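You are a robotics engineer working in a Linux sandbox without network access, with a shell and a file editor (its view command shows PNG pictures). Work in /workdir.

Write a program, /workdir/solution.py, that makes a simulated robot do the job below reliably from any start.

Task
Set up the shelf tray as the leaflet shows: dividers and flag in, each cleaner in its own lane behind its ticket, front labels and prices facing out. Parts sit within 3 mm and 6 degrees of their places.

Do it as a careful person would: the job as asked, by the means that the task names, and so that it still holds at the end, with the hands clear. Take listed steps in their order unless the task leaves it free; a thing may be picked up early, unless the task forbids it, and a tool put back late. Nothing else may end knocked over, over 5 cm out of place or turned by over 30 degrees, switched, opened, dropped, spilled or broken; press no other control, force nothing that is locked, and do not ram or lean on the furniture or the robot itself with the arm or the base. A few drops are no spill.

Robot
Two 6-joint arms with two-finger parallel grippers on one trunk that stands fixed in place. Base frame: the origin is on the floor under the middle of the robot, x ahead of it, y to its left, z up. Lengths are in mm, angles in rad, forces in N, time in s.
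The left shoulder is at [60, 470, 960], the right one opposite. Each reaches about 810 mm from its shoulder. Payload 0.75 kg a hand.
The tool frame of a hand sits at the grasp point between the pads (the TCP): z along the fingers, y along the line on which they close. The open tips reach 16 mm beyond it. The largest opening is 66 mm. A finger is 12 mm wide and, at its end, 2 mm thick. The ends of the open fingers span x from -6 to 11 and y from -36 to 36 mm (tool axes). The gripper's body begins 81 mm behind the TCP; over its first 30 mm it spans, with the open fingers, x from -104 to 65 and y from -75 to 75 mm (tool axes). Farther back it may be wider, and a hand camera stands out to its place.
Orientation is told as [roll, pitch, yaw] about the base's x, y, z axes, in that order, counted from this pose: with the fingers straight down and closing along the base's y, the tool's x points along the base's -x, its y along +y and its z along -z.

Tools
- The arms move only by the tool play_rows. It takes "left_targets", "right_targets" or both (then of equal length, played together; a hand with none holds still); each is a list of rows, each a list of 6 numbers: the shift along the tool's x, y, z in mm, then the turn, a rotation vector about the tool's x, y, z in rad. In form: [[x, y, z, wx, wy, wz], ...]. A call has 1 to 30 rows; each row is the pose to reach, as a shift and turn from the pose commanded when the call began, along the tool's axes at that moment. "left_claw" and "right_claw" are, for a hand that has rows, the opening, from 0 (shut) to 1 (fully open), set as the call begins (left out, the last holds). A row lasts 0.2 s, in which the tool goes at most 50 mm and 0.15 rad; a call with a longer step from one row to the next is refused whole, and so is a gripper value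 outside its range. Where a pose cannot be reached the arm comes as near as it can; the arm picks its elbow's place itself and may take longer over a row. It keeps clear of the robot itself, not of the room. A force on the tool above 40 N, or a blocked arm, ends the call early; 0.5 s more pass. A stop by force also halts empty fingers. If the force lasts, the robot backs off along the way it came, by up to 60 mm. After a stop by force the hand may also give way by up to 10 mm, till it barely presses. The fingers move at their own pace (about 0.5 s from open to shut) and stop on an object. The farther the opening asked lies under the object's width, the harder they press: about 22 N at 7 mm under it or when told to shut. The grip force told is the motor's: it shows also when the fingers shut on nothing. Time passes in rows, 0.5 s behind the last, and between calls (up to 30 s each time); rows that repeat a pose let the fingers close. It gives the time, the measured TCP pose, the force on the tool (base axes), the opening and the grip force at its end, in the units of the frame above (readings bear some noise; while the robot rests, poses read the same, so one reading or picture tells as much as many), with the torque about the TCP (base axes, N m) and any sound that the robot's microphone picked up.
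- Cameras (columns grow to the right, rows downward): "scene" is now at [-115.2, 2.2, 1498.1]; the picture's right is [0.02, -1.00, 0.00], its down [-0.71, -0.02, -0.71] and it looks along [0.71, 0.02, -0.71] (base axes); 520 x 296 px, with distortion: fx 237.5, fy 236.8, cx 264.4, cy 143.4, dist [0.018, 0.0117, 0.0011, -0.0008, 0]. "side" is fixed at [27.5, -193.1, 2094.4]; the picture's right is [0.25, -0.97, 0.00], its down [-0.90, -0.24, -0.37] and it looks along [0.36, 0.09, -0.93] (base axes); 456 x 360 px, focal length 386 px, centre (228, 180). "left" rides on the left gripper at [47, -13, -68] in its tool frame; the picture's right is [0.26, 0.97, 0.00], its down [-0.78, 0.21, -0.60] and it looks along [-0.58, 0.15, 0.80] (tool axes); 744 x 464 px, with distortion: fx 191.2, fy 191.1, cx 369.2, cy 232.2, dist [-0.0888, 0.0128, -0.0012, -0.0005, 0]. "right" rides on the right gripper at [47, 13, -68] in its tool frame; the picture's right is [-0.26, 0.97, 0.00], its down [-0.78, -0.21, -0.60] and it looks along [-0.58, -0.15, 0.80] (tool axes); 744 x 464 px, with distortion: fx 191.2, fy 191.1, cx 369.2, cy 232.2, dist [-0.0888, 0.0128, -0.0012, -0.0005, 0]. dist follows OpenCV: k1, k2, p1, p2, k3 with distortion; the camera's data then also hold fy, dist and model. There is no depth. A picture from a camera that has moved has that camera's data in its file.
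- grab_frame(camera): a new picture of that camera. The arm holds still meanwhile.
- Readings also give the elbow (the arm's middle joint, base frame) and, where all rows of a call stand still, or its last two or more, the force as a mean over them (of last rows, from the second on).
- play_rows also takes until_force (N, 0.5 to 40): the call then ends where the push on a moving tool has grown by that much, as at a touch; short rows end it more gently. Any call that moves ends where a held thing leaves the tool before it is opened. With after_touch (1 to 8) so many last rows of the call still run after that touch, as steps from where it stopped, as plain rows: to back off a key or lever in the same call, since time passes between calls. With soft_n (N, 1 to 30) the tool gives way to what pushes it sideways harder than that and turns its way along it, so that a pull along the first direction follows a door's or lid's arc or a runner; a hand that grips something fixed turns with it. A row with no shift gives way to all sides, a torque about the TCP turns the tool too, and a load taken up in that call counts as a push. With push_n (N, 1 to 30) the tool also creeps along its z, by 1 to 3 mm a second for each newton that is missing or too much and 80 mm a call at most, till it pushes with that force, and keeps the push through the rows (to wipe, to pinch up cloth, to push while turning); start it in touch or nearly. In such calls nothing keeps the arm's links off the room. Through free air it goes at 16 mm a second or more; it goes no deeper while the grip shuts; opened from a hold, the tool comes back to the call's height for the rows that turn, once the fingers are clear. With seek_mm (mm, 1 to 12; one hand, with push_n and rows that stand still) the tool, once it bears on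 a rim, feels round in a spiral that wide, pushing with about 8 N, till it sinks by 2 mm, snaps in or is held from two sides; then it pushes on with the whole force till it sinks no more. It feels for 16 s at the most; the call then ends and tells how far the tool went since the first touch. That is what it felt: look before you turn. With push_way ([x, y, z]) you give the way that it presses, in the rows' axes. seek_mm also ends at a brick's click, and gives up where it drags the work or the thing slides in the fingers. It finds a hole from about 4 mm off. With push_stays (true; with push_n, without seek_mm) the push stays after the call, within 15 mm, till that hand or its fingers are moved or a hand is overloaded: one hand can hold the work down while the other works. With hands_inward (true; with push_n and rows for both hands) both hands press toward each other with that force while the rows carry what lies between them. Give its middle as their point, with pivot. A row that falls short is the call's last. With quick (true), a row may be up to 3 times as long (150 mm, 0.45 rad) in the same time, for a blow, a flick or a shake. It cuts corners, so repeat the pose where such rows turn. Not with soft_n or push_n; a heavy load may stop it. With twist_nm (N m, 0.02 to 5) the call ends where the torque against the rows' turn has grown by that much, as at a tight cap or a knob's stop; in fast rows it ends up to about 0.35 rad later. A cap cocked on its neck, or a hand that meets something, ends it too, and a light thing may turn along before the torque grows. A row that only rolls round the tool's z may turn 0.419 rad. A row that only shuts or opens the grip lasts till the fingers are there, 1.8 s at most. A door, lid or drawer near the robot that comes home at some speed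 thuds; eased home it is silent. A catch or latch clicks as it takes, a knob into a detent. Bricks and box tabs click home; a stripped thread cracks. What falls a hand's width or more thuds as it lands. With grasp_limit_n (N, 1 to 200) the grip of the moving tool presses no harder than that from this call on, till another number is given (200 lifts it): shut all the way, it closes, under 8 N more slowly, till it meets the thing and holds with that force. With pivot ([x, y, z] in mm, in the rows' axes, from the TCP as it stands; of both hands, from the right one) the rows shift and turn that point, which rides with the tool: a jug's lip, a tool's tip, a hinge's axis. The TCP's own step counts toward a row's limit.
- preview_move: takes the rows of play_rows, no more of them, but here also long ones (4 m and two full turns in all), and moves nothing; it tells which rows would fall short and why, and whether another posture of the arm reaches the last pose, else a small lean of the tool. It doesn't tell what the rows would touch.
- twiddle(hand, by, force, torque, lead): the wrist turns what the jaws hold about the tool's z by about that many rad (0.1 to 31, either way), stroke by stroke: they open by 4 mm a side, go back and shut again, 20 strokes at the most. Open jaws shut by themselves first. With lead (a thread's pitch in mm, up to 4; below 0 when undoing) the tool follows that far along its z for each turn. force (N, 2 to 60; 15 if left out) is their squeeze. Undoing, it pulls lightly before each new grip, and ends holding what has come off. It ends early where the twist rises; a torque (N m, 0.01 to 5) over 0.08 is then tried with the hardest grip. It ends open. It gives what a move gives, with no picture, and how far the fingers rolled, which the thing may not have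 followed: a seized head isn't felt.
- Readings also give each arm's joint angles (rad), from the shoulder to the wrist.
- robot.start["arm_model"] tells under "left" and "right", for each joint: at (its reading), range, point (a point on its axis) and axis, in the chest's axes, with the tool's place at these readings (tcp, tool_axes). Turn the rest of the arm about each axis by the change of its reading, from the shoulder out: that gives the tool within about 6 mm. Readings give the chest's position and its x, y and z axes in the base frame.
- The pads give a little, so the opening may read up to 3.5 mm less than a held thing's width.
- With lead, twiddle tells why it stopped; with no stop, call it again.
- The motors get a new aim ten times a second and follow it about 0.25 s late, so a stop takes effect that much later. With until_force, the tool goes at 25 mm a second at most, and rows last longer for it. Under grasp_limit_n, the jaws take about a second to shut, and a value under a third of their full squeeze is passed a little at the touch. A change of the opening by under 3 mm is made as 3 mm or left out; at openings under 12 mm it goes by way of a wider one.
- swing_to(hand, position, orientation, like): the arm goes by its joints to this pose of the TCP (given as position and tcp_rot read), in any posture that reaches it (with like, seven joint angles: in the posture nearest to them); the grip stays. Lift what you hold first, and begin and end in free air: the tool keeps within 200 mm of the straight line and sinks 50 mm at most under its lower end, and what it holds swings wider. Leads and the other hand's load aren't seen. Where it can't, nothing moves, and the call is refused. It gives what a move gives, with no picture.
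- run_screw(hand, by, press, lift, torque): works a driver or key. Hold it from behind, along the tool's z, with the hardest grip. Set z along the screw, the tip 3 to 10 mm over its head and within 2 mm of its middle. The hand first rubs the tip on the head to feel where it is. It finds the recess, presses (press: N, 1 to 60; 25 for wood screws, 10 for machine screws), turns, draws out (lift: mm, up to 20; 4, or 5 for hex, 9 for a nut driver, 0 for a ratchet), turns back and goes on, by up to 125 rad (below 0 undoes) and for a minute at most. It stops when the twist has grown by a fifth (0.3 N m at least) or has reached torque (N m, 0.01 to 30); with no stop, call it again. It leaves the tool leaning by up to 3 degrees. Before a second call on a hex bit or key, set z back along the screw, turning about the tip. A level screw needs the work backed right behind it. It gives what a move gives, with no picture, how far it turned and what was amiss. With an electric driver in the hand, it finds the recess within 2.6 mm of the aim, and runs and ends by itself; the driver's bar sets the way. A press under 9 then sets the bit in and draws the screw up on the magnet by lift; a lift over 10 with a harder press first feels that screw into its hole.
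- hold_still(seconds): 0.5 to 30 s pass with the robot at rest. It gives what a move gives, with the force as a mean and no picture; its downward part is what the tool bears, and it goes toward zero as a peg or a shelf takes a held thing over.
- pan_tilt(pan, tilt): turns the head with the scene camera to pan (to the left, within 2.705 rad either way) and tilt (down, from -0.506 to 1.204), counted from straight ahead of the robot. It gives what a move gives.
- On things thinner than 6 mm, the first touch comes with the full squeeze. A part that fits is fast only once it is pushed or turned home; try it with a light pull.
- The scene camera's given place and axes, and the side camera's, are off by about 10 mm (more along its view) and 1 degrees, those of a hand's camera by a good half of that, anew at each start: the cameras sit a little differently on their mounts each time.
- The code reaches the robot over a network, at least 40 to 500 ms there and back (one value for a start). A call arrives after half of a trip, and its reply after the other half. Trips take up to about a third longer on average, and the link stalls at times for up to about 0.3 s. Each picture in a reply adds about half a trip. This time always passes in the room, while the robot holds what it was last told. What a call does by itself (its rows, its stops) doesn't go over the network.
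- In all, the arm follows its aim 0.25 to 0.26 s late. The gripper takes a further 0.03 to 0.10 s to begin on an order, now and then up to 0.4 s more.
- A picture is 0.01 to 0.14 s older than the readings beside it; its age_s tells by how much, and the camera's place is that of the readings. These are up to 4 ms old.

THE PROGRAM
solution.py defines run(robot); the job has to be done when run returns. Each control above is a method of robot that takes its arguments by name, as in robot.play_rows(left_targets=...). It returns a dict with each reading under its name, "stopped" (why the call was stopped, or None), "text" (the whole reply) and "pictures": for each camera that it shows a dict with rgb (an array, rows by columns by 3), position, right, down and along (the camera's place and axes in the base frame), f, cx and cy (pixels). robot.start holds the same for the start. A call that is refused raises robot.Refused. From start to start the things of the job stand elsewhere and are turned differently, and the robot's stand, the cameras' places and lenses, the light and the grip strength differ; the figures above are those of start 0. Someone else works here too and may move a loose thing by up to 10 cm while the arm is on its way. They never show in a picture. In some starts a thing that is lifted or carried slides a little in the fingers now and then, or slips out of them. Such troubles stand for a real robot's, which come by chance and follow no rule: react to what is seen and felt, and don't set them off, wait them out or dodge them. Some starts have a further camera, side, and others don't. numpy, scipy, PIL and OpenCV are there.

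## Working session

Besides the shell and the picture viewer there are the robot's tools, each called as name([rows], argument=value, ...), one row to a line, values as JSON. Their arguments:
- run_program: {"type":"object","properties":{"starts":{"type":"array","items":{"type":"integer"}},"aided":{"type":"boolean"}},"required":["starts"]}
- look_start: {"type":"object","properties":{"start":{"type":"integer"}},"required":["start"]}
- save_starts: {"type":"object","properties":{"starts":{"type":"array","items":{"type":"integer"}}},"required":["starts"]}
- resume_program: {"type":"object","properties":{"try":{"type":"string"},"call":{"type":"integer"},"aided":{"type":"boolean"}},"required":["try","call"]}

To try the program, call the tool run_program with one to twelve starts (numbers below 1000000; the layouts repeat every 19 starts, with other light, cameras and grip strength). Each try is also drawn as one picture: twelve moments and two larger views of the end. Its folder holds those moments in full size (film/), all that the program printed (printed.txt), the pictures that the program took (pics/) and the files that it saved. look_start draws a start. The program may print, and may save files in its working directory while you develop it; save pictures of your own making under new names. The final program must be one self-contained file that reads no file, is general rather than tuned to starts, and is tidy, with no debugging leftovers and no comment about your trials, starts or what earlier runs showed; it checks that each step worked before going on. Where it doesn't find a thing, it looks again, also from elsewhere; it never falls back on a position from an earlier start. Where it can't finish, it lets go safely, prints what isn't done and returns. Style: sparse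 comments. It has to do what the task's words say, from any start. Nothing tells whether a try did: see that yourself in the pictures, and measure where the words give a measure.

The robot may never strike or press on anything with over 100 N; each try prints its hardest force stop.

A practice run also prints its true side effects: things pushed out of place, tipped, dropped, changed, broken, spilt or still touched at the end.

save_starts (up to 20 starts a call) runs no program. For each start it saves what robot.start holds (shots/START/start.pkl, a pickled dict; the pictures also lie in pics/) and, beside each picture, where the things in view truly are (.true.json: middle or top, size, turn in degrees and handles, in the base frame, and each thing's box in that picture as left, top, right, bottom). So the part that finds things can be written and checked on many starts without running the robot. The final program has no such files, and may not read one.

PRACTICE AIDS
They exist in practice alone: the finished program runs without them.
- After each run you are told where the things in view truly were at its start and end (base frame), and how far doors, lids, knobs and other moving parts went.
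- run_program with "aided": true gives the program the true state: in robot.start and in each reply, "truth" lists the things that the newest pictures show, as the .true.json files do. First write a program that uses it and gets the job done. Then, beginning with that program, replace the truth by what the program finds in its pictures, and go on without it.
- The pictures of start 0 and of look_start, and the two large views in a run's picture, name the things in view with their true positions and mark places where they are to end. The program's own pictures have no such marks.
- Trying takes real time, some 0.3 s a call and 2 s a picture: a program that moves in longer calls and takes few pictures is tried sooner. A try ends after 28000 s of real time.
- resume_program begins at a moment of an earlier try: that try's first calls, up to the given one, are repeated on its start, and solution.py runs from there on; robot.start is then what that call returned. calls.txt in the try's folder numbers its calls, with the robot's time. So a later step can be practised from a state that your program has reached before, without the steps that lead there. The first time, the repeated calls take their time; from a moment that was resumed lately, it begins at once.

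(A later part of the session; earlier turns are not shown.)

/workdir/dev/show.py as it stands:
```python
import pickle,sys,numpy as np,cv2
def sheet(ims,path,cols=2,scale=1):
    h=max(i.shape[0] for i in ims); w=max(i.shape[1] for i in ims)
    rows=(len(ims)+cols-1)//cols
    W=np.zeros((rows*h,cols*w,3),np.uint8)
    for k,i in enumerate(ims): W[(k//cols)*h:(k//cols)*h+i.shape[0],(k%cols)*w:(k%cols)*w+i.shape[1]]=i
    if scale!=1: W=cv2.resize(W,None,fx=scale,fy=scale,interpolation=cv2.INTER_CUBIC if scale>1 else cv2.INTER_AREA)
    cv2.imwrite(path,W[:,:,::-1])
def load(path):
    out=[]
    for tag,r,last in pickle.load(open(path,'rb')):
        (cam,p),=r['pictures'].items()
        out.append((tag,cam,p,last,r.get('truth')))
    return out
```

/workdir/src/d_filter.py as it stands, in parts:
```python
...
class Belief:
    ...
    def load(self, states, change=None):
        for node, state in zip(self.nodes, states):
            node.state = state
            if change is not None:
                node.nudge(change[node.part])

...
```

```bash
cd /workdir && cat src/d_filter.py src/e_vision.py dev/lab.py
```

```text
# ---------------------------------------------------------------- filter

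class Belief:
    """Joint covariance of the small errors of all nodes."""

    def __init__(self):
        self.P, self.nodes = np.zeros((0, 0)), []

    def add(self, node, sd):
        n = len(self.P)
        self.P = np.pad(self.P, (0, len(sd)))
        self.P[n:, n:] = np.diag(np.square(sd))
        self.nodes.append(node)
        return slice(n, len(self.P))

    def save(self):
        return [node.state for node in self.nodes]

    def load(self, states, change=None):
        for node, state in zip(self.nodes, states):
            node.state = state
            if change is not None:
                node.nudge(change[node.part])

    def absorb(self, J, H, b):
        """Takes in a measurement of J x with information H and gradient b."""
        G = self.P @ J.T @ inv(np.eye(len(J)) + H @ J @ self.P @ J.T)
        self.load(self.save(), G @ b)
        self.P = self.P - G @ H @ J @ self.P
        self.P = (self.P + self.P.T) / 2


class Node:
    """A frame with an uncertain pose on its parent."""

    def __init__(self, belief, parent, T, sd):
        self.belief, self.parent, self.state = belief, parent, T
        self.part = belief.add(self, sd)

    def pose(self):
        return self.parent.pose() @ self.state if self.parent else self.state

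    def jacobian(self):
        J = self.parent.jacobian() if self.parent else np.zeros((6, len(self.belief.P)))
        J[:, self.part] += adjoint(self.pose())
        return J

    def against(self, other):
        """Jacobian of this node's pose relative to another, in its own axes."""
        return adjoint(inv(self.pose())) @ (self.jacobian() - (other.jacobian() if other else 0))

    def doubt(self, other):
        J = self.against(other)
        return J @ self.belief.P @ J.T

    def nudge(self, x):
        self.state = self.state @ step(x)

    def loosen(self, sd, about=(0, 0, 0)):
        A = adjoint(frame(about)) * sd
        self.belief.P[self.part, self.part] += A @ A.T

    def reset(self, parent, T, sd):
        self.parent, self.state = parent, T
        self.belief.P[self.part] = self.belief.P[:, self.part] = 0
        self.loosen(sd)

    def pass_to(self, parent):
        A = np.eye(len(self.belief.P))
        A[self.part] = self.against(parent)
        self.belief.P = A @ self.belief.P @ A.T
        self.state, self.parent = (inv(parent.pose()) if parent else np.eye(4)) @ self.pose(), parent

    def pin(self, T, sd):
        """Takes in that the pose on the parent is T, to within sd."""
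        H = np.diag(1 / np.square(sd))
        self.belief.absorb(self.against(self.parent), H, H @ unstep(inv(self.state) @ T))


class Body(Node):
    def __init__(self, belief, name, shape, parent=None, T=np.eye(4), sd=np.zeros(6)):
        super().__init__(belief, parent, T, sd)
        self.name, self.shape = name, shape


# ---------------------------------------------------------------- pictures

OPPONENT = np.array([[.33, .34, .33], [.8, -.8, 0], [.4, .4, -.8]], np.float32).T


def tone(rgb):
    """Log brightness and two chromaticities."""
    v = rgb @ OPPONENT
    level = v[..., :1] + 14
    return np.concatenate([np.log(level), v[..., 1:] / level], -1)


def unlike(seen, wanted):
    d = seen - wanted
    width = .075 + .22 * norm(wanted[..., 1:])
    return np.sqrt((d[..., 0] / .42) ** 2 + (d[..., 1] ** 2 + d[..., 2] ** 2) / width ** 2)


def told_pose(picture):
    U, _, V = np.linalg.svd(np.array([picture['right'], picture['down'], picture['along']], float).T)
    return frame(picture['position'], U @ V)


class Shot:
    def __init__(self, picture, camera, bodies):
        rgb = cv2.GaussianBlur(np.asarray(picture['rgb'], np.float32), (0, 0), .6)
        few = rgb[::4, ::4].reshape(-1, 3)
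        level = few.mean(1)
        pale = few[(level >= np.percentile(level, 70)) & (np.ptp(few, axis=1) < .3 * level) & (few.max(1) < 250)]
        self.rgb = rgb * (130 / np.median(pale if len(pale) > 200 else few + 1, 0)).astype(np.float32)
        self.camera, self.bodies = camera, bodies
        self.f = np.array([picture['f'], picture.get('fy', picture['f'])], float)
        self.centre = np.array([picture['cx'], picture['cy']], float)
        self.dist = np.array(picture.get('dist', np.zeros(5)), float)
        self.size = np.array(rgb.shape[1::-1])

    def pixel(self, P, T=None):
        C = put(inv(self.camera.pose() if T is None else T), P)
        z = np.maximum(C[..., 2], 1e-3)
        x, y = np.clip(C[..., 0] / z, -5, 5), np.clip(C[..., 1] / z, -5, 5)
        r = x * x + y * y
        k1, k2, p1, p2, k3 = self.dist
        d = 1 + r * (k1 + r * (k2 + r * k3))
        uv = np.stack([x * d + 2 * p1 * x * y + p2 * (r + 2 * x * x), y * d + p1 * (r + 2 * y * y) + 2 * p2 * x * y], -1)
        return np.where(((C[..., 2] > 5) & (r < 16))[..., None], uv * self.f + self.centre, -1e3)

    def inside(self, uv, margin=4):
        return ((uv > margin) & (uv < self.size - 1 - margin)).all(-1)

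    def read(self, uv, image=None):
        uv = uv.astype(np.float32)
        return cv2.remap(self.rgb if image is None else image, uv[..., 0], uv[..., 1], cv2.INTER_LINEAR,
                         borderMode=cv2.BORDER_REPLICATE)

    def cast(self, P):
        """What the rays through the points P meet first: depth, index of the body, colour."""
        eye = self.camera.pose()[:3, 3]
        rays = unit(P - eye)
        depth, hit, colour = np.full(len(P), np.inf), np.full(len(P), -1), np.tile(np.array(TABLE, float), (len(P), 1))
        for n, body in enumerate(self.bodies):
            T = body.pose()
            t, piece = body.shape.cast(put(inv(T), eye), rays @ T[:3, :3])
            first = t < depth
            depth[first], hit[first], colour[first] = t[first], n, body.shape.colours[piece[first]]
        return depth, hit, colour


class Outline:
    """Points on the visible outlines of some bodies, with what is expected on either side."""

    def __init__(self, shot, bodies, pitch, most=500):
        eye, parts = shot.camera.pose()[:3, 3], []
        for body in bodies:
            T = body.pose()
            local = put(inv(T), eye)
            k, A, B, out = body.shape.outline(local)
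            run = np.r_[0, np.cumsum(norm(unit(A - local) - unit(B - local)) * shot.f[0] / pitch)]
            at = np.arange(.5, run[-1])
            i = np.searchsorted(run, at) - 1
            t = ((at - run[i]) / (run[i + 1] - run[i]))[:, None]
            parts.append((put(T, A[i] + t * (B - A)[i]), out[i] @ T[:3, :3].T, body.shape.colours[body.shape.owner[k[i]]],
                          np.full(len(i), shot.bodies.index(body)), k[i], t))
        self.P, self.out, self.colour, self.body, self.edge, self.t = map(np.concatenate, zip(*parts))
        self.uv = shot.pixel(self.P)
        self.keep(shot.inside(self.uv) & np.isfinite(self.colour[:, 0]))
        J = np.stack([shot.pixel(self.P + .01 * e) - self.uv for e in np.eye(3)], -1) * 100
        along = unit(np.einsum('nij,nj->ni', J, np.cross(self.P - eye, self.out)))
        self.normal = along[:, ::-1] * [-1, 1]
        self.normal *= np.sign(np.einsum('ni,nij,nj->n', self.normal, J, self.out))[:, None]
        self.gain = np.einsum('ni,nij->nj', self.normal, J)
        aside = self.out * (1.3 / np.maximum(norm(self.gain), .05))[:, None]
        depth, hit, colour = (a.reshape(3, len(aside), *a.shape[1:])
                              for a in shot.cast(np.vstack([self.P - aside, self.P + aside, self.P + 3 * aside])))
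        same = (hit == self.body) & (colour == self.colour).all(2)
        front = depth < norm(self.P - eye) - 5 * norm(aside) - 1
        covered = front[1] | front[2] & (hit[2] != self.body) | np.isnan(colour[1, :, 0])
        self.contrast = unlike(tone(np.nan_to_num(colour[1])), tone(self.colour))
        self.keep(same[0] & ~same[1] & ~covered)
        self.keep(np.unique(np.linspace(0, len(self.P) - 1, min(most, len(self.P))).astype(int)))

    def keep(self, which):
        self.__dict__ = {name: value[which] for name, value in self.__dict__.items()}

    def rows(self, T):
        """Outward shift of each point, in pixels, for a small step of the frame T."""
        g = self.gain @ T[:3, :3]
        return np.hstack([g, np.cross(put(inv(T), self.P), g)])

    def evidence(self, shot, reach):
        """Offsets across the outline; edge strength at each, and how well the colours there agree."""
        d = np.arange(-reach, reach + .25, .5)
        line = self.uv[:, None] + d[:, None] * self.normal[:, None]
        side = (self.normal[:, ::-1] * [-1.3, 1.3])[:, None]
        profile = (shot.read(line) + shot.read(line + side) + shot.read(line - side)) / 3
        strength = 2 * norm(gaussian_filter1d(profile @ OPPONENT, 1.3, axis=1, order=1))
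        D = np.pad(unlike(tone(profile), tone(self.colour)[:, None]), ((0, 0), (3, 3)), 'edge')
        inner, outer = D[:, :-6], D[:, 6:]
        return d, strength, np.exp(-inner ** 2 / 5) * np.clip(.4 + .7 * (outer - inner), 0, 1)

    def match(self, shot, width):
        """Offset of the likeliest edge near each point, and the trust in it."""
        d, G, gate = self.evidence(shot, 2 * width + 3)
        worth = np.tanh(G / 6) ** 2 * gate
        peak = (G[:, 1:-1] >= G[:, :-2]) & (G[:, 1:-1] > G[:, 2:])
        score = (worth * G ** .3 * np.exp(-.5 * (d / (1.5 * width + .5)) ** 2))[:, 1:-1] * peak
        i, k = np.arange(len(G)), score.argmax(1) + 1
        a, b, c = G[i, k - 1], G[i, k], G[i, k + 1]
        return d[k] + .5 * np.clip(.5 * (a - c) / np.minimum(a - 2 * b + c, -1e-6), -1, 1), worth[i, k] * peak[i, k - 1]


def sweep(d, S, J, tries=1200):
    """Cross-entropy search for the x, standard normal beforehand, that maximises the mean of S_i(J_i x)."""
    mean, L, best = np.zeros(J.shape[1]), np.eye(J.shape[1]), np.zeros(J.shape[1])
    rows = np.arange(len(S)) * S.shape[1]
    for _ in range(8):
        w = max(np.sqrt(((J @ L) ** 2).sum(1).mean()) / 2.5, 1.2)
        wide = gaussian_filter1d(maximum_filter1d(S, int(w) * 2 + 1, axis=1), w * .7, axis=1)
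        wide[:, 0] = wide[:, -1] = wide.mean(1)
        X = mean + RNG.standard_normal((tries, len(mean))) @ L.T
        X[0] = best
        k = np.clip(((X @ J.T).astype(np.float32) - d[0]) * 2 + .5, 0, len(d) - 1).astype(np.int32)
        top = X[np.argsort(.003 * (X ** 2).sum(1) - wide.ravel()[k + rows].mean(1))[:tries // 25]]
        best, mean, L = top[0], top.mean(0), np.linalg.cholesky(1.3 * np.cov(top.T) + .03 * L @ L.T)
        if w == 1.2:
            break
    return mean


def fit(shot, node, bodies=None, need=.45, fewest=14):
    """Fits the outlines of bodies by moving node. Returns how well they match; None if too little of them is in view.

    The filter takes the result in only if the match is as good as needed.
    """
    belief, bodies = node.belief, bodies or [node]
    before, J = belief.save(), node.against(shot.camera)
    L = np.linalg.cholesky(J @ belief.P @ J.T + np.diag(spread(.01, .005) ** 2))
    G, x = belief.P @ J.T @ inv(L).T, np.zeros(6)
    scale = 1.
    for stage in ('sweep', 'sweep', 1.5, 1., .7):
        belief.load(before, G @ x)
        outline = Outline(shot, bodies, 3, 260 if stage == 'sweep' else 600)
        if len(outline.P) < fewest:
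            belief.load(before)
            return None
        A = outline.rows(node.pose()) @ L
        if stage == 'sweep':
            blur = np.percentile(norm(A), 90) * scale
            if blur > 1.2:
                d, strength, gate = outline.evidence(shot, min(70, int(3 * blur) + 4))
                x = x + scale * sweep(d, np.tanh(strength / 8) * gate, A * scale)
            scale = min(.35, 4 / blur * scale)
            continue
        r, trust = outline.match(shot, stage)
        e = np.zeros(6)
        for _ in range(3):
            w = trust / (1 + ((r - A @ e) / (.6 * stage)) ** 2) ** 2 / (.5 + (.35 * norm(outline.gain)) ** 2)
            H = (A.T * w) @ A
            e = np.linalg.solve(H + np.eye(6), A.T @ (w * r) - x)
        x = x + e
    expected = np.clip(outline.contrast - .5, .15, 1)
    quality = float((expected * np.minimum(1, 1.6 * trust) * (np.abs(r - A @ e) < 1)).sum() / (expected.sum() + 2))
    pull = H @ x + A.T @ (w * (r - A @ e))
    floor = inv(L) @ adjoint(frame(put(inv(node.pose()), outline.P.mean(0)))) * spread(.25, .12)
    belief.load(before)
    if quality >= need and x @ x < 45:
        soften = inv(np.eye(6) + H @ floor @ floor.T)
        belief.absorb(inv(L) @ J, soften @ H, soften @ pull)
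        return quality
    return min(quality, need - .01)
import sys,os,pickle,json,glob,time
sys.path.insert(0,'/workdir/dev')
for _f in sorted(glob.glob('/workdir/src/[a-z]_*.py')): exec(compile(open(_f).read(),_f,'exec'))
from show import sheet,load
np.set_printoptions(precision=2,suppress=True,linewidth=180)
def canvas(shot,S=2): return cv2.resize((255*np.clip(shot.rgb/230.,0,1)**.8).astype(np.uint8),None,fx=S,fy=S,interpolation=cv2.INTER_CUBIC)
def dots(im,uv,col,S=2,r=14):
    for p in uv: cv2.circle(im,(int((p[0]+.5)*S*16-8),int((p[1]+.5)*S*16-8)),r,col,-1,cv2.LINE_AA,4)
    return im
def overlay(shot,bodies,S=2,im=None,pitch=3):
    im=canvas(shot,S) if im is None else im
    o=Outline(shot,bodies,pitch,5000)
    if len(o.P):
        r,t=o.match(shot,.7); g=(np.abs(r)<1)&(t>.3); dots(im,o.uv[g],(0,255,0),S); dots(im,o.uv[~g],(255,0,0),S)
    return im
def tool_of(r,side):
    a=r[side+'_tcp_rot']; return frame(r[side+'_position'],turn(2,a[2])@turn(1,a[1])@turn(0,a[0])@DOWN)
def true_pose(t): return upright(*t['centre'][:2],t['foot_top_z'][0],rad(t['yaw']+90))
```

```bash
cd /workdir && cat dev/base1.py dev/kin0.py dev/show.py tmp/v1.py dev/zoom.py; cat dev/fing2.py; ls tmp runs runs/*
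```

```text
def pose(az,tilt,roll=0):
    return Rz(np.radians(az))@Ry(-np.radians(tilt))@R0@Rz(np.radians(roll))
LOG=[]; CALLS=[]
def dump():
    pickle.dump(LOG,open('log.pkl','wb')); pickle.dump(CALLS,open('calls.pkl','wb'))
LAST={}
class Arm:
    def __init__(s,robot,name):
        s.r=robot; s.n=name; LAST['r']={k:v for k,v in robot.start.items() if k!='pictures'}
        s.sync()
    @property
    def last(s): return LAST['r']
    def sync(s):
        s.p,s.R=s.meas(); s.q=ik(s.n,s.p,s.R)
    def meas(s):
        return np.array(s.last[s.n+'_position'],float), rpy(*s.last[s.n+'_tcp_rot'])
    def play(s,tag='',**a):
        r=s.r.play_rows(**a); LAST['r']={k:v for k,v in r.items() if k!='pictures'}
        CALLS.append((tag,s.n,a,s.p.copy(),s.R.copy(),s.last))
        pm,Rm=s.meas(); odd=[(k,v) for k,v in s.last.items() if not k.startswith(('left_','right_','time','stopped','text','truth','chest','head'))]
        print(len(CALLS),tag,s.n,'t',r['time_s'],'at',pm.round(1),'cmd',s.p.round(1),'F',r[s.n+'_wrist_force'],'gap',r[s.n+'_finger_gap'],r[s.n+'_gripper_force'],r['stopped'],odd)
        return r
    def go(s,p,R=None,claw=None,v=35,w=0.12,hold=0,lin=False,tag='',**kw):
        R=s.R if R is None else R
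        p=np.array(p,float); q=ik(s.n,p,R)
        assert q is not None and (q>LO).all() and (q<HI).all(),(p,q)
        n=1
        while True:
            if lin:
                rv=Rot.from_matrix(s.R.T@R).as_rotvec()
                P=[(s.p+(p-s.p)*i/n,s.R@Rot.from_rotvec(rv*i/n).as_matrix()) for i in range(n+1)]
            else: P=[fk(s.n,s.q+(q-s.q)*i/n)[:2] for i in range(n+1)]
            if all(np.linalg.norm(a[0]-b[0])<v and Rot.from_matrix(a[1].T@b[1]).magnitude()<w for a,b in zip(P,P[1:])): break
            n+=1
        P=P[1:]+[P[-1]]*hold
        while P:
            part,P=P[:22],P[22:]
            rows=[[float(x) for x in np.r_[s.R.T@(a-s.p),Rot.from_matrix(s.R.T@B).as_rotvec()]] for a,B in part]
            a={s.n+'_targets':rows}
            if claw is not None: a[s.n+'_claw']=claw
            s.p,s.R=part[-1]; s.q=ik(s.n,s.p,s.R)
            s.play(tag,**a,**kw)
            if s.last['stopped']: print(s.last['text']); s.sync(); break
        return s.last
    def to(s,p,R=None,n=2,**kw):
        R=s.R if R is None else R; p=np.array(p,float)
        s.go(p,R,**kw)
        for i in range(n):
            pm,Rm=s.meas()
            if np.linalg.norm(p-pm)<1.5: break
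            s.go(s.p+(p-pm),R@Rm.T@s.R,tag='fix',lin=True)
    def claw(s,c,**kw): return s.play('claw',**{s.n+'_targets':[[0.]*6]*4,s.n+'_claw':c},**kw)
    def snap(s,tag,cam=None,name=None):
        r=s.r.grab_frame(camera=cam or s.n)
        LOG.append((tag,dict(r),dict(s.last)))
        print('  pic',len(LOG)-1,tag,[(t['name'],t['centre'],t['yaw'],t['tilt']) for t in r.get('truth',[]) if name and name in t['name']])
        return r
import numpy as np, pickle
from scipy.spatial.transform import Rotation as Rot
R0=np.diag([-1.,1,-1])
def rpy(r,p,y): return Rot.from_euler('xyz',[r,p,y]).as_matrix()@R0
def Rz(a): c,s=np.cos(a),np.sin(a); return np.array([[c,-s,0],[s,c,0],[0,0,1.]])
def Ry(a): c,s=np.cos(a),np.sin(a); return np.array([[c,0,s],[0,1.,0],[-s,0,c]])
def Rx(a): c,s=np.cos(a),np.sin(a); return np.array([[1.,0,0],[0,c,-s],[0,s,c]])
SH={'left':np.array([60,470,960.]),'right':np.array([60,-470,960.])}
SG={'left':-1,'right':1}
LO=np.array([-3.054,-1.815,0.035,-3.054,-1.8326,-3.054]); HI=np.array([3.054,1.2217,3.1067,3.054,2.199,3.054])
LT=199.8
def fk(side,q):
    s=SG[side]
    A=Rz(s*q[0])@Ry(q[1]); e=SH[side]+A@[59.55,0,300]
    B=A@Ry(q[2]); w=e+B@[0,0,300]
    C=B@Rz(s*q[3])@Ry(q[4])@Rz(s*q[5])
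    return w+C@[0,0,LT],C,e,w
def ik(side,p,R,flip=False):
    s=SG[side]
    w=p-R[:,2]*LT-SH[side]
    yaw=np.arctan2(w[1],w[0]); r=np.hypot(w[0],w[1]); d=np.hypot(r,w[2]); a=np.hypot(59.55,300); off=np.arctan2(59.55,300)
    c=(d*d-a*a-300**2)/(2*a*300)
    if abs(c)>1: return None
    b=np.arccos(c)
    up=np.arctan2(r,w[2])-np.arctan2(300*np.sin(b),a+300*np.cos(b))
    q1,q2=up-off,b+off
    M=(Rz(yaw)@Ry(q1+q2)).T@R
    t=np.arccos(np.clip(M[2,2],-1,1)); u=np.arctan2(M[1,2],M[0,2]); v=np.arctan2(M[2,1],-M[2,0])
    if flip: t=-t; u=u-np.pi*np.sign(u); v=v-np.pi*np.sign(v)
    return np.array([s*yaw,q1,q2,s*u,t,s*v])
import pickle,sys,numpy as np,cv2
def sheet(ims,path,cols=2,scale=1):
    h=max(i.shape[0] for i in ims); w=max(i.shape[1] for i in ims)
    rows=(len(ims)+cols-1)//cols
    W=np.zeros((rows*h,cols*w,3),np.uint8)
    for k,i in enumerate(ims): W[(k//cols)*h:(k//cols)*h+i.shape[0],(k%cols)*w:(k%cols)*w+i.shape[1]]=i
    if scale!=1: W=cv2.resize(W,None,fx=scale,fy=scale,interpolation=cv2.INTER_CUBIC if scale>1 else cv2.INTER_AREA)
    cv2.imwrite(path,W[:,:,::-1])
def load(path):
    out=[]
    for tag,r,last in pickle.load(open(path,'rb')):
        (cam,p),=r['pictures'].items()
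        out.append((tag,cam,p,last,r.get('truth')))
    return out
import sys; sys.path.insert(0,'dev')
from show import *
L=load(f'runs/{sys.argv[1]}/log.pkl')
def g(i):
    im=(255*(L[i][2]['rgb']/255.)**.8).astype(np.uint8); cv2.putText(im,f'{i} {L[i][0]} {L[i][1]}',(5,18),0,.6,(255,255,0),2); return im
sheet([g(int(i)) for i in sys.argv[3].split(',')],sys.argv[2],int(sys.argv[4]) if len(sys.argv)>4 else 2,float(sys.argv[5]) if len(sys.argv)>5 else 1)
import sys; sys.path.insert(0,'/workdir/dev')
from show import *
def zoom(rgb,x0,y0,w,h,s,top=200,tick=20):
    im=(255*np.clip(rgb[y0:y0+h,x0:x0+w]/float(top),0,1)**0.7).astype(np.uint8)
    im=cv2.resize(im,None,fx=s,fy=s,interpolation=cv2.INTER_CUBIC)
    for x in range(-(-x0//tick)*tick,x0+w,tick):
        X=int((x-x0+.5)*s); cv2.putText(im,str(x),(X-13,12),0,.42,(255,255,0),1)
        for y in range(-(-y0//tick)*tick,y0+h,tick): cv2.circle(im,(X,int((y-y0+.5)*s)),1,(255,0,0),-1)
    for y in range(-(-y0//tick)*tick,y0+h,tick): cv2.putText(im,str(y),(1,int((y-y0+.5)*s)+4),0,.42,(255,255,0),1)
    return im
exec(open('/workdir/dev/eng0.py').read())
E=np.array([[2.9,2.5,14.5,10.5,21.5,-27],[-7.6,.4,14.5,-23.5,6.5,-47],[1.8,.4,17,-6,.25,17],[13.5,26.2,-60,13.3,26.4,-66],[-23.7,7.2,-61,-23.7,7.3,-72],[-2,7.4,-54.8,6,7.5,-55],[2.6,5.6,-34.5,4.1,6.2,-41.5]],float)
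NS=[30,36,5,8,8,6,5]
# dark side: a point inside the finger for each line
IN=np.array([[-3,4,-5],[0,5,-15],[-2,1,5],[0,12,-64],[0,12,-66],[2,8,-62],[12,7,-40]],float)
groups=[]
def nominal(side):
    sg=1 if side=='left' else -1
    al=unit(np.array([-.577,sg*.1525,.8025])); ri=np.array([sg*.2558,.9667,0]); ri=unit(ri-al*(ri@al))
    return frame((47.3,-13*sg,-67.9),np.array([ri,np.cross(al,ri),al]).T)
for i in range(19):
    st=pickle.load(open(f'shots/{i}/start.pkl','rb'))
    for side in ('left','right'): groups.append(dict(side=side,name=i,S=[(Shot(st['pictures'][side]),st[side+'_finger_gap'])]))
for run,k in (('005_start5',5),('004_start0',0)):
    L=load(f'runs/{run}/log.pkl')
    for side in ('left','right'):
        g=groups[2*k+(side=='right')]; ls=[l for l in L if l[1]==side]
        op=[l for l in ls if l[3][side+'_finger_gap']>65]
        p=dict(op[0][2]); p['rgb']=np.percentile([l[2]['rgb'] for l in op],80,axis=0).astype(np.uint8); g['S']+=[(Shot(p),66.)]*2
        g['S']+=[(Shot(l[2]),l[3][side+'_finger_gap']) for l in ls if l[0]=='fing']
def samples(s,gap,E):
    K=np.repeat(np.arange(len(E)),NS); t=np.concatenate([(np.arange(n)+.5)/n for n in NS])[:,None]
    out=[]
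    for sg in (-1,1):
        f=lambda P:(P+[0,gap/2,0])*[1,sg,1]
        P=f(E[K,:3]*(1-t)+E[K,3:]*t); D=unit((E[K,3:]-E[K,:3])*[1,sg,1])
        uv,n,g=s.normals(P,D); pol=np.sign(((uv-s.pixel(f(IN[K])))*n).sum(1))
        side=(s.T[1,3]-P[:,1])*-sg
        ok=s.inside(uv,6)&np.where(np.isin(K,(1,2,4)),side>8,True)&np.where(K>=5,side>np.where(K==5,18,36),True)
        out.append([a[ok] for a in (K,t[:,0],P,uv,n,g,pol,np.full(len(K),sg))])
    return [np.concatenate(a) for a in zip(*out)]
for g in groups:
    g['M']=nominal(g['side'])
    for R,sd in ((70,1),(25,.35),(8,.1)):
        SS,JJ=[],[]
        for s,gap in g['S']:
            s.T=g['M']; K,t,P,uv,n,gg,pol,sg=samples(s,gap,E); d,pr=s.profiles(uv,n,R)
            SS.append(np.tanh(np.clip(slope(np.log(pr+15)*50,pol,sig=2),-2,None)/8)); JJ.append(-twist_rows(s.T,P,gg))
        x,sc=sweep(d,np.vstack(SS),np.vstack(JJ),np.r_[[4.]*3,[.012]*3]*sd); g['M']=g['M']@step(x)
ne=E.size
for sig in (3,3,2,2,1.5,1,1,.7,.7,.7):
    H=np.zeros((ne+6*len(groups),)*2); b=np.zeros(len(H)); rs=[]
    for j,g in enumerate(groups):
        ix=np.r_[np.arange(ne),ne+6*j+np.arange(6)]; rr=[]
        for s,gap in g['S']:
            s.T=g['M']; K,t,P,uv,n,gg,pol,sg=samples(s,gap,E); d,pr=s.profiles(uv,n,max(4,3*sig)); r,st=peaks(d,slope(pr,pol),0,1.5*sig)
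            Je=np.zeros((len(K),len(E),6)); gm=gg*np.c_[0*sg+1,sg,0*sg+1]; Je[np.arange(len(K)),K]=np.c_[gm*(1-t[:,None]),gm*t[:,None]]
            J=np.hstack([Je.reshape(len(K),-1),-twist_rows(s.T,P,gg)]); w=np.clip(st/10,0,1)**2/(1+(r/sig*2)**2)/sig**2
            H[np.ix_(ix,ix)]+=(J*w[:,None]).T@J; b[ix]+=J.T@(w*r); rr+=list(np.abs(r[st>5]))
        rs.append(np.median(rr)); pw=1/np.r_[[3.]*3,[.008]*3]**2; H[ix[ne:],ix[ne:]]+=pw; b[ix[ne:]]+=pw*unstep(inv(g['M'])@nominal(g['side']))
    for k in range(len(E)):
        D=unit(E[k,3:]-E[k,:3])
        for o in (0,3): H[6*k+o:6*k+o+3,6*k+o:6*k+o+3]+=100*np.outer(D,D)+.3*np.eye(3)
    x=np.linalg.solve(H,b); E+=x[:ne].reshape(E.shape)
    for j,g in enumerate(groups): g['M']=g['M']@step(x[ne+6*j:ne+6*j+6])
print(E); print(np.array(rs))
X=np.array([np.r_[g['M'][:3,3]-nominal(g['side'])[:3,3],np.degrees(rotvec(g['M'][:3,:3]@nominal(g['side'])[:3,:3].T))] for g in groups])
print(X[:12]); print(X.mean(0),X.std(0),np.abs(X).max(0))
pickle.dump((E,{(g['name'],g['side']):g['M'] for g in groups}),open('tmp/fing.pkl','wb'))
runs:
002_start1
003_start0
004_start0
005_start5
006_start15
006_start17
007_start12
007_start5
007_start7

runs/002_start1:
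pics

runs/003_start0:
calls.txt
film
film.png
log.pkl
pics
printed.txt
solution.py

runs/004_start0:
calls.txt
film
film.png
log.pkl
pics
printed.txt
solution.py

runs/005_start5:
calls.txt
film
film.png
log.pkl
pics
printed.txt
solution.py

runs/006_start15:
calls.pkl
calls.txt
film
film.png
log.pkl
pics
printed.txt
solution.py

runs/006_start17:
calls.pkl
calls.txt
film
film.png
log.pkl
pics
printed.txt
solution.py

runs/007_start12:
calls.pkl
calls.txt
film
film.png
log.pkl
pics
printed.txt
solution.py

runs/007_start5:
calls.pkl
calls.txt
film
film.png
log.pkl
pics
printed.txt
solution.py

runs/007_start7:
calls.pkl
calls.txt
film
film.png
log.pkl
pics
printed.txt
solution.py

tmp:
a.png
b.png
c.png
calls.pkl
col.py
d.png
dry.py
fing.pkl
fric.py
lay.py
leaf45.npy
leaf46.npy
log.pkl
run1.py
run2.py
run3.py
run4.py
sfm5.pkl
sharp.py
t.py
tray_init.pkl
tray_th.pkl
tray_th3.pkl
v1.py
v2.py
```

```bash
cd /workdir && python3 -c "
import json,glob
print(glob.glob('shots/5/pics/*'))
t=json.load(open('shots/5/pics/000_scene.true.json'))
print(type(t)); 
for x in (t if isinstance(t,list) else t.items()): print(x)
"
```

```text
['shots/5/pics/000_scene.png', 'shots/5/pics/000_left.json', 'shots/5/pics/000_left.png', 'shots/5/pics/000_side.true.json', 'shots/5/pics/000_scene.json', 'shots/5/pics/000_scene.true.json', 'shots/5/pics/000_right.true.json', 'shots/5/pics/000_right.png', 'shots/5/pics/000_left.true.json', 'shots/5/pics/000_side.json', 'shots/5/pics/000_right.json', 'shots/5/pics/000_side.png']
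<class 'dict'>
('time_s', 0.0)
('things', [{'name': 'shelf tray', 'centre': [435.0, 37.0, 904.0], 'size': [335.0, 182.0, 57.0], 'yaw': -88.0, 'tilt': 0, 'foot_top_z': [876.0, 933.0], 'box': [189, 151, 298, 205]}, {'name': 'lane divider', 'centre': [435.0, 362.0, 916.0], 'size': [4.0, 142.0, 65.0], 'yaw': -92.0, 'tilt': 0, 'foot_top_z': [884.0, 949.0], 'box': [131, 153, 154, 196]}, {'name': 'lane divider', 'centre': [433.0, 322.0, 916.0], 'size': [4.0, 142.0, 65.0], 'yaw': -92.0, 'tilt': 0, 'foot_top_z': [884.0, 949.0], 'box': [145, 153, 165, 196]}, {'name': 'lane divider', 'centre': [432.0, 282.0, 916.0], 'size': [4.0, 142.0, 65.0], 'yaw': -92.0, 'tilt': 0, 'foot_top_z': [884.0, 949.0], 'box': [159, 153, 176, 196]}, {'name': 'teal price ticket', 'centre': [427.0, 419.0, 909.0], 'size': [60.0, 4.0, 50.0], 'yaw': -92.0, 'tilt': 0, 'foot_top_z': [884.0, 934.0], 'box': [114, 174, 135, 182]}, {'name': 'yellow price ticket', 'centre': [384.0, 491.0, 909.0], 'size': [60.0, 4.0, 50.0], 'yaw': -92.0, 'tilt': 0, 'foot_top_z': [884.0, 934.0], 'box': [87, 185, 108, 194]}, {'name': 'purple price ticket', 'centre': [382.0, 420.0, 909.0], 'size': [60.0, 4.0, 50.0], 'yaw': -92.0, 'tilt': 0, 'foot_top_z': [884.0, 934.0], 'box': [107, 185, 131, 194]}, {'name': 'green price ticket', 'centre': [429.0, 490.0, 909.0], 'size': [60.0, 4.0, 50.0], 'yaw': -92.0, 'tilt': 0, 'foot_top_z': [884.0, 934.0], 'box': [96, 174, 115, 183]}, {'name': 'offer flag', 'centre': [489.0, 478.0, 1001.0], 'size': [88.0, 6.0, 235.0], 'yaw': -92.0, 'tilt': 0, 'foot_top_z': [884.0, 1119.0], 'box': [69, 115, 110, 145]}, {'name': 'small bathroom cleaner bottle', 'centre': [412.0, -214.0, 969.0], 'size': [55.0, 34.0, 179.0], 'yaw': -85.0, 'tilt': 0, 'foot_top_z': [880.0, 1059.0], 'box': [311, 139, 335, 186]}, {'name': 'small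 floor cleaner jug', 'centre': [410.0, -308.0, 973.0], 'size': [86.0, 43.0, 186.0], 'yaw': -96.0, 'tilt': 0, 'foot_top_z': [880.0, 1066.0], 'box': [335, 137, 372, 187]}, {'name': 'small bleach bottle', 'centre': [408.0, -399.0, 956.0], 'size': [52.0, 52.0, 152.0], 'yaw': -21.0, 'tilt': 0, 'foot_top_z': [880.0, 1032.0], 'box': [366, 146, 394, 186]}, {'name': 'small toilet cleaner bottle', 'centre': [407.0, -475.0, 959.0], 'size': [69.0, 36.0, 157.0], 'yaw': -115.0, 'tilt': 0, 'foot_top_z': [880.0, 1037.0], 'box': [388, 145, 419, 186]}, {'name': 'small toilet cleaner bottle', 'centre': [498.0, -220.0, 959.0], 'size': [69.0, 36.0, 157.0], 'yaw': 81.0, 'tilt': 0, 'foot_top_z': [880.0, 1037.0], 'box': [307, 129, 332, 167]}, {'name': 'small bleach bottle', 'centre': [496.0, -305.0, 956.0], 'size': [52.0, 52.0, 152.0], 'yaw': -131.0, 'tilt': 0, 'foot_top_z': [880.0, 1032.0], 'box': [332, 129, 354, 167]}, {'name': 'small bathroom cleaner bottle', 'centre': [494.0, -376.0, 969.0], 'size': [55.0, 34.0, 179.0], 'yaw': -11.0, 'tilt': 0, 'foot_top_z': [880.0, 1059.0], 'box': [359, 122, 377, 168]}])
```

View /workdir/start0/pics/000_scene.png

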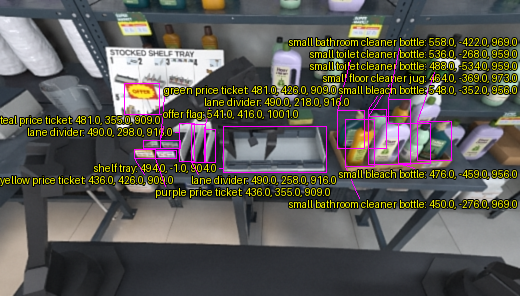

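```bash
cd /workdir && python3 tmp/v1.py 007_start5 tmp/a.png 0,3,4,7,8,9 2 1
```

```text
(no output)
```

View /workdir/tmp/a.png

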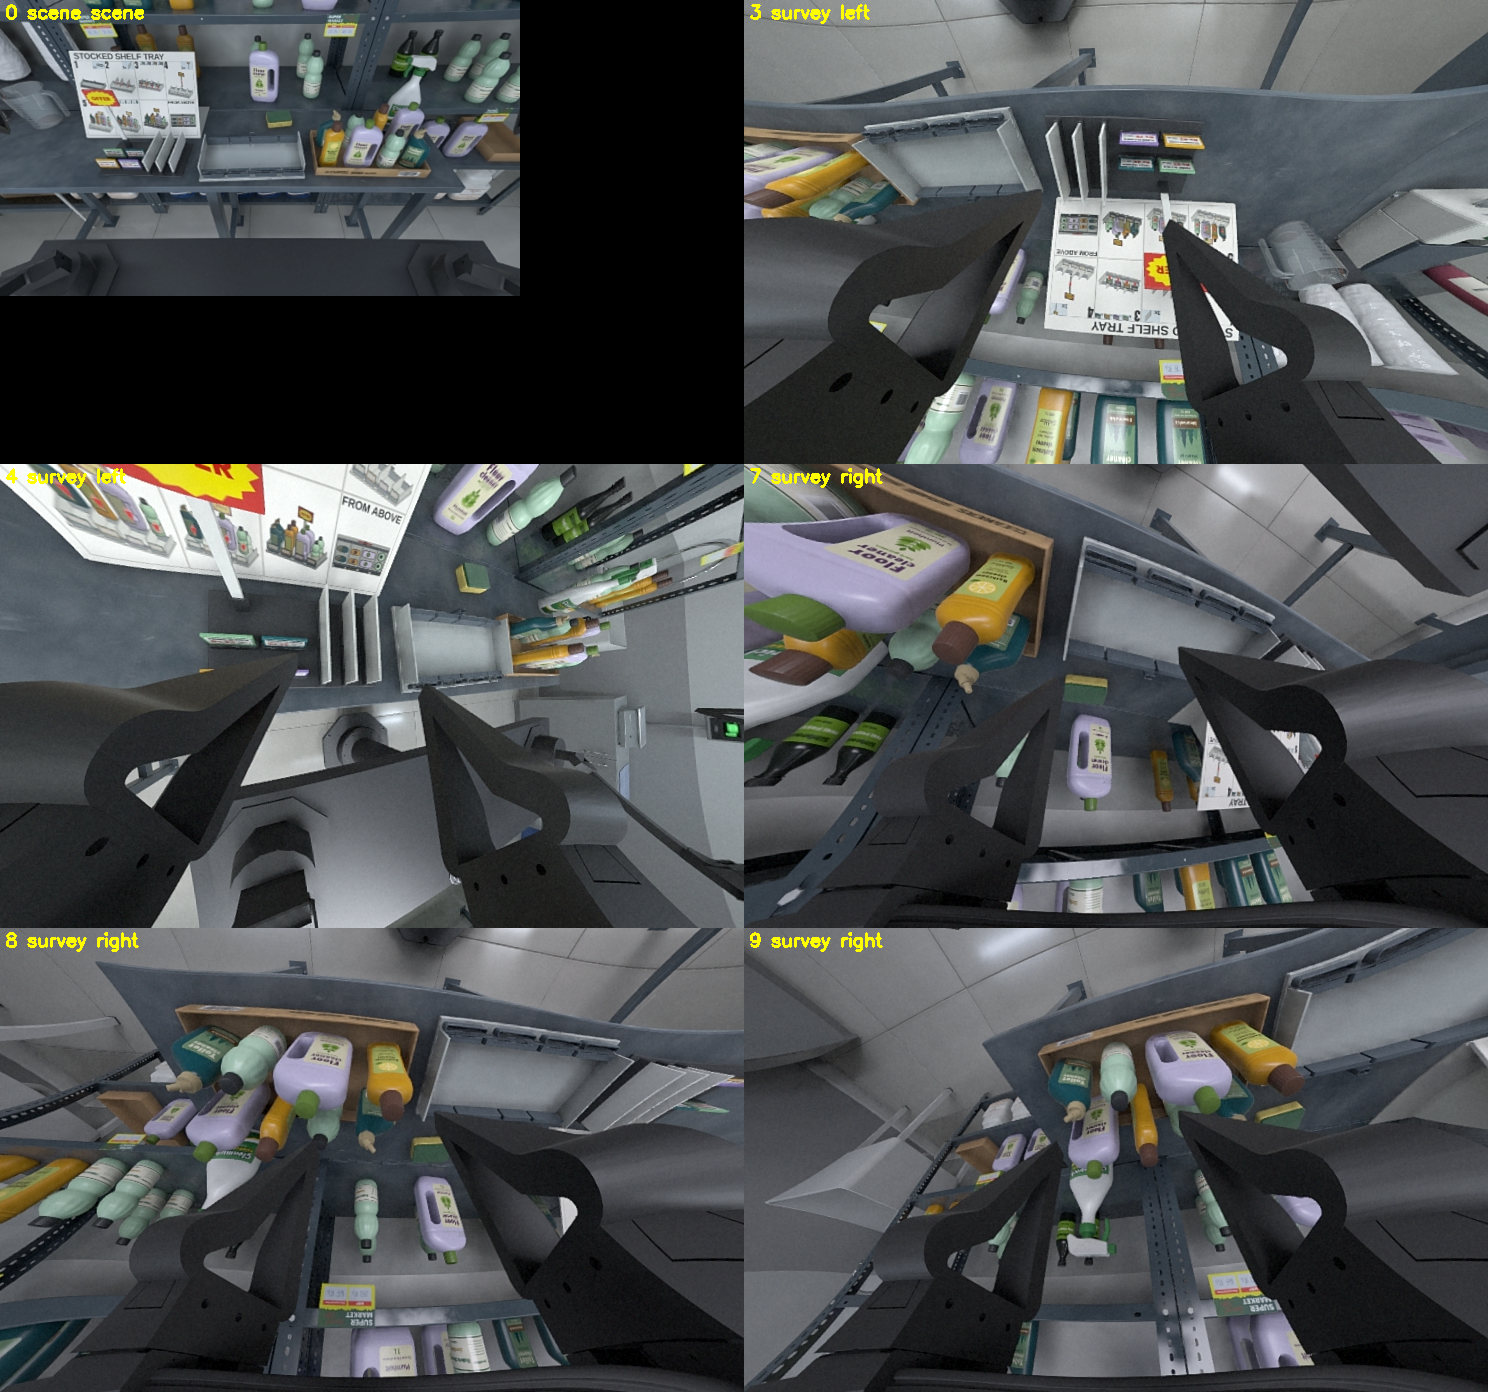

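```bash
cd /workdir && cat dev/tray_ba3.py && python3 tmp/v1.py 005_start5 tmp/a.png 20,24,28,34,37,40 2 1
```

```text
__name__='x'
exec(open('/workdir/dev/tray_ba.py').read())
L=load('runs/005_start5/log.pkl'); Ts,H0,m=pickle.load(open('tmp/sfm5.pkl','rb'))
SH=[]
for i,T in zip(range(19,47),Ts):
    s=Shot(L[i][2]); s.mask=m; s.i=i; s.T0=T; s.W=T.copy(); SH.append(s)
th=dict(th0); th.update(kz=36,fz=26,pz=26,wz=55,sz=55)
Tt=upright(435,37,876,rad(2))
import os
sched=[8,8,6,6,5,4,4,3,3,2,2,1.5,1,1,1]
if os.path.exists('tmp/tray_th3.pkl'):
    th,Tt,Ws=pickle.load(open('tmp/tray_th3.pkl','rb')); sched=[3,3,2,2,1.5,1,1,1,1]
    for s,W in zip(SH,Ws): s.W=W
for a in sys.argv[2:]: k,v=a.split('='); th[k]=float(v)
fixed=sys.argv[1].split(','); keys=[k for k in th if k not in fixed]
for it,sig in enumerate(sched):
    B=model(th); dB=[model({**th,k:th[k]+1})-B for k in keys]; nk=len(keys)
    H=np.zeros((nk+6+6*len(SH),)*2); b=np.zeros(len(H)); rs=[]
    for j,s in enumerate(SH):
        s.T=inv(Tt)@s.W
        if s.i>33: continue
        K,W,P,uv,n,g,pol=box_edges(s,B,2.5,creases=False)
        d,pr=s.profiles(uv,n,max(4,sig*3)); lit=(B[K,6]>.7)|(P[:,0]<0); pr=np.where(lit[:,None],np.maximum(pr,np.percentile(pr,90)*.45),pr); r,st=peaks(d,slope(pr,pol),0,sig*1.5)
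        Jt=np.stack([((D[K,:3]+(D[K,3:6]-D[K,:3])*W)*g).sum(1) for D in dB],1)
        J=np.hstack([Jt,twist_rows(np.eye(4),P,g),-twist_rows(s.T,P,g)]); w=np.clip(st/8,0,1)**2/(1+(r/(sig*.5))**2)/np.maximum(1,np.linalg.norm(g,axis=1)/2)**2/sig**2*np.where(pol==0,.3,1)
        ix=np.r_[np.arange(nk+6),nk+6+6*j+np.arange(6)]
        H[np.ix_(ix,ix)]+=(J*w[:,None]).T@J; b[ix]+=J.T@(w*r); rs.append(np.median(np.abs(r[st>4])))
    H[nk+6:,nk+6:]+=.3*H0; b[nk+6:]+=.3*H0@np.concatenate([unstep(inv(s.W)@s.T0) for s in SH])
    H[np.arange(nk),np.arange(nk)]+=.05 if sig<5 else 100
    x=np.linalg.solve(H,b)
    for k,v in zip(keys,x): th[k]+=v
    Tt=Tt@step(x[nk:nk+6])
    for j,s in enumerate(SH): s.W=s.W@step(x[nk+6+6*j:nk+12+6*j]); s.T=inv(Tt)@s.W
sd=np.sqrt(np.diag(np.linalg.inv(H)))
print({k:(round(float(th[k]),2),round(float(v),2)) for k,v in zip(keys,sd)}); print(np.array(rs)); print(unstep(Tt))
pickle.dump((th,Tt,[s.W for s in SH]),open('tmp/tray_th3.pkl','wb'))
def allE(s):
    B=model(th); K,W,A=box_samples(B,2.5); P=B[K,:3]+(B[K,3:6]-B[K,:3])*W; o=s.T[:3,3]
    t,k,a=cast(o,unit(P-o),B[:,:6]+np.r_[.05,.05,.05,-.05,-.05,-.05]); uv=s.pixel(P); return uv[(t>np.linalg.norm(P-o,axis=1)-.6)&s.inside(uv)]
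sheet([draw(SH[i],allE(SH[i]),(255,0,0),2)[a:a+450,b:b+800] for i,a,b in ((1,0,200),(6,150,520),(13,180,600),(3,0,400))],'tmp/a.png',2)
```

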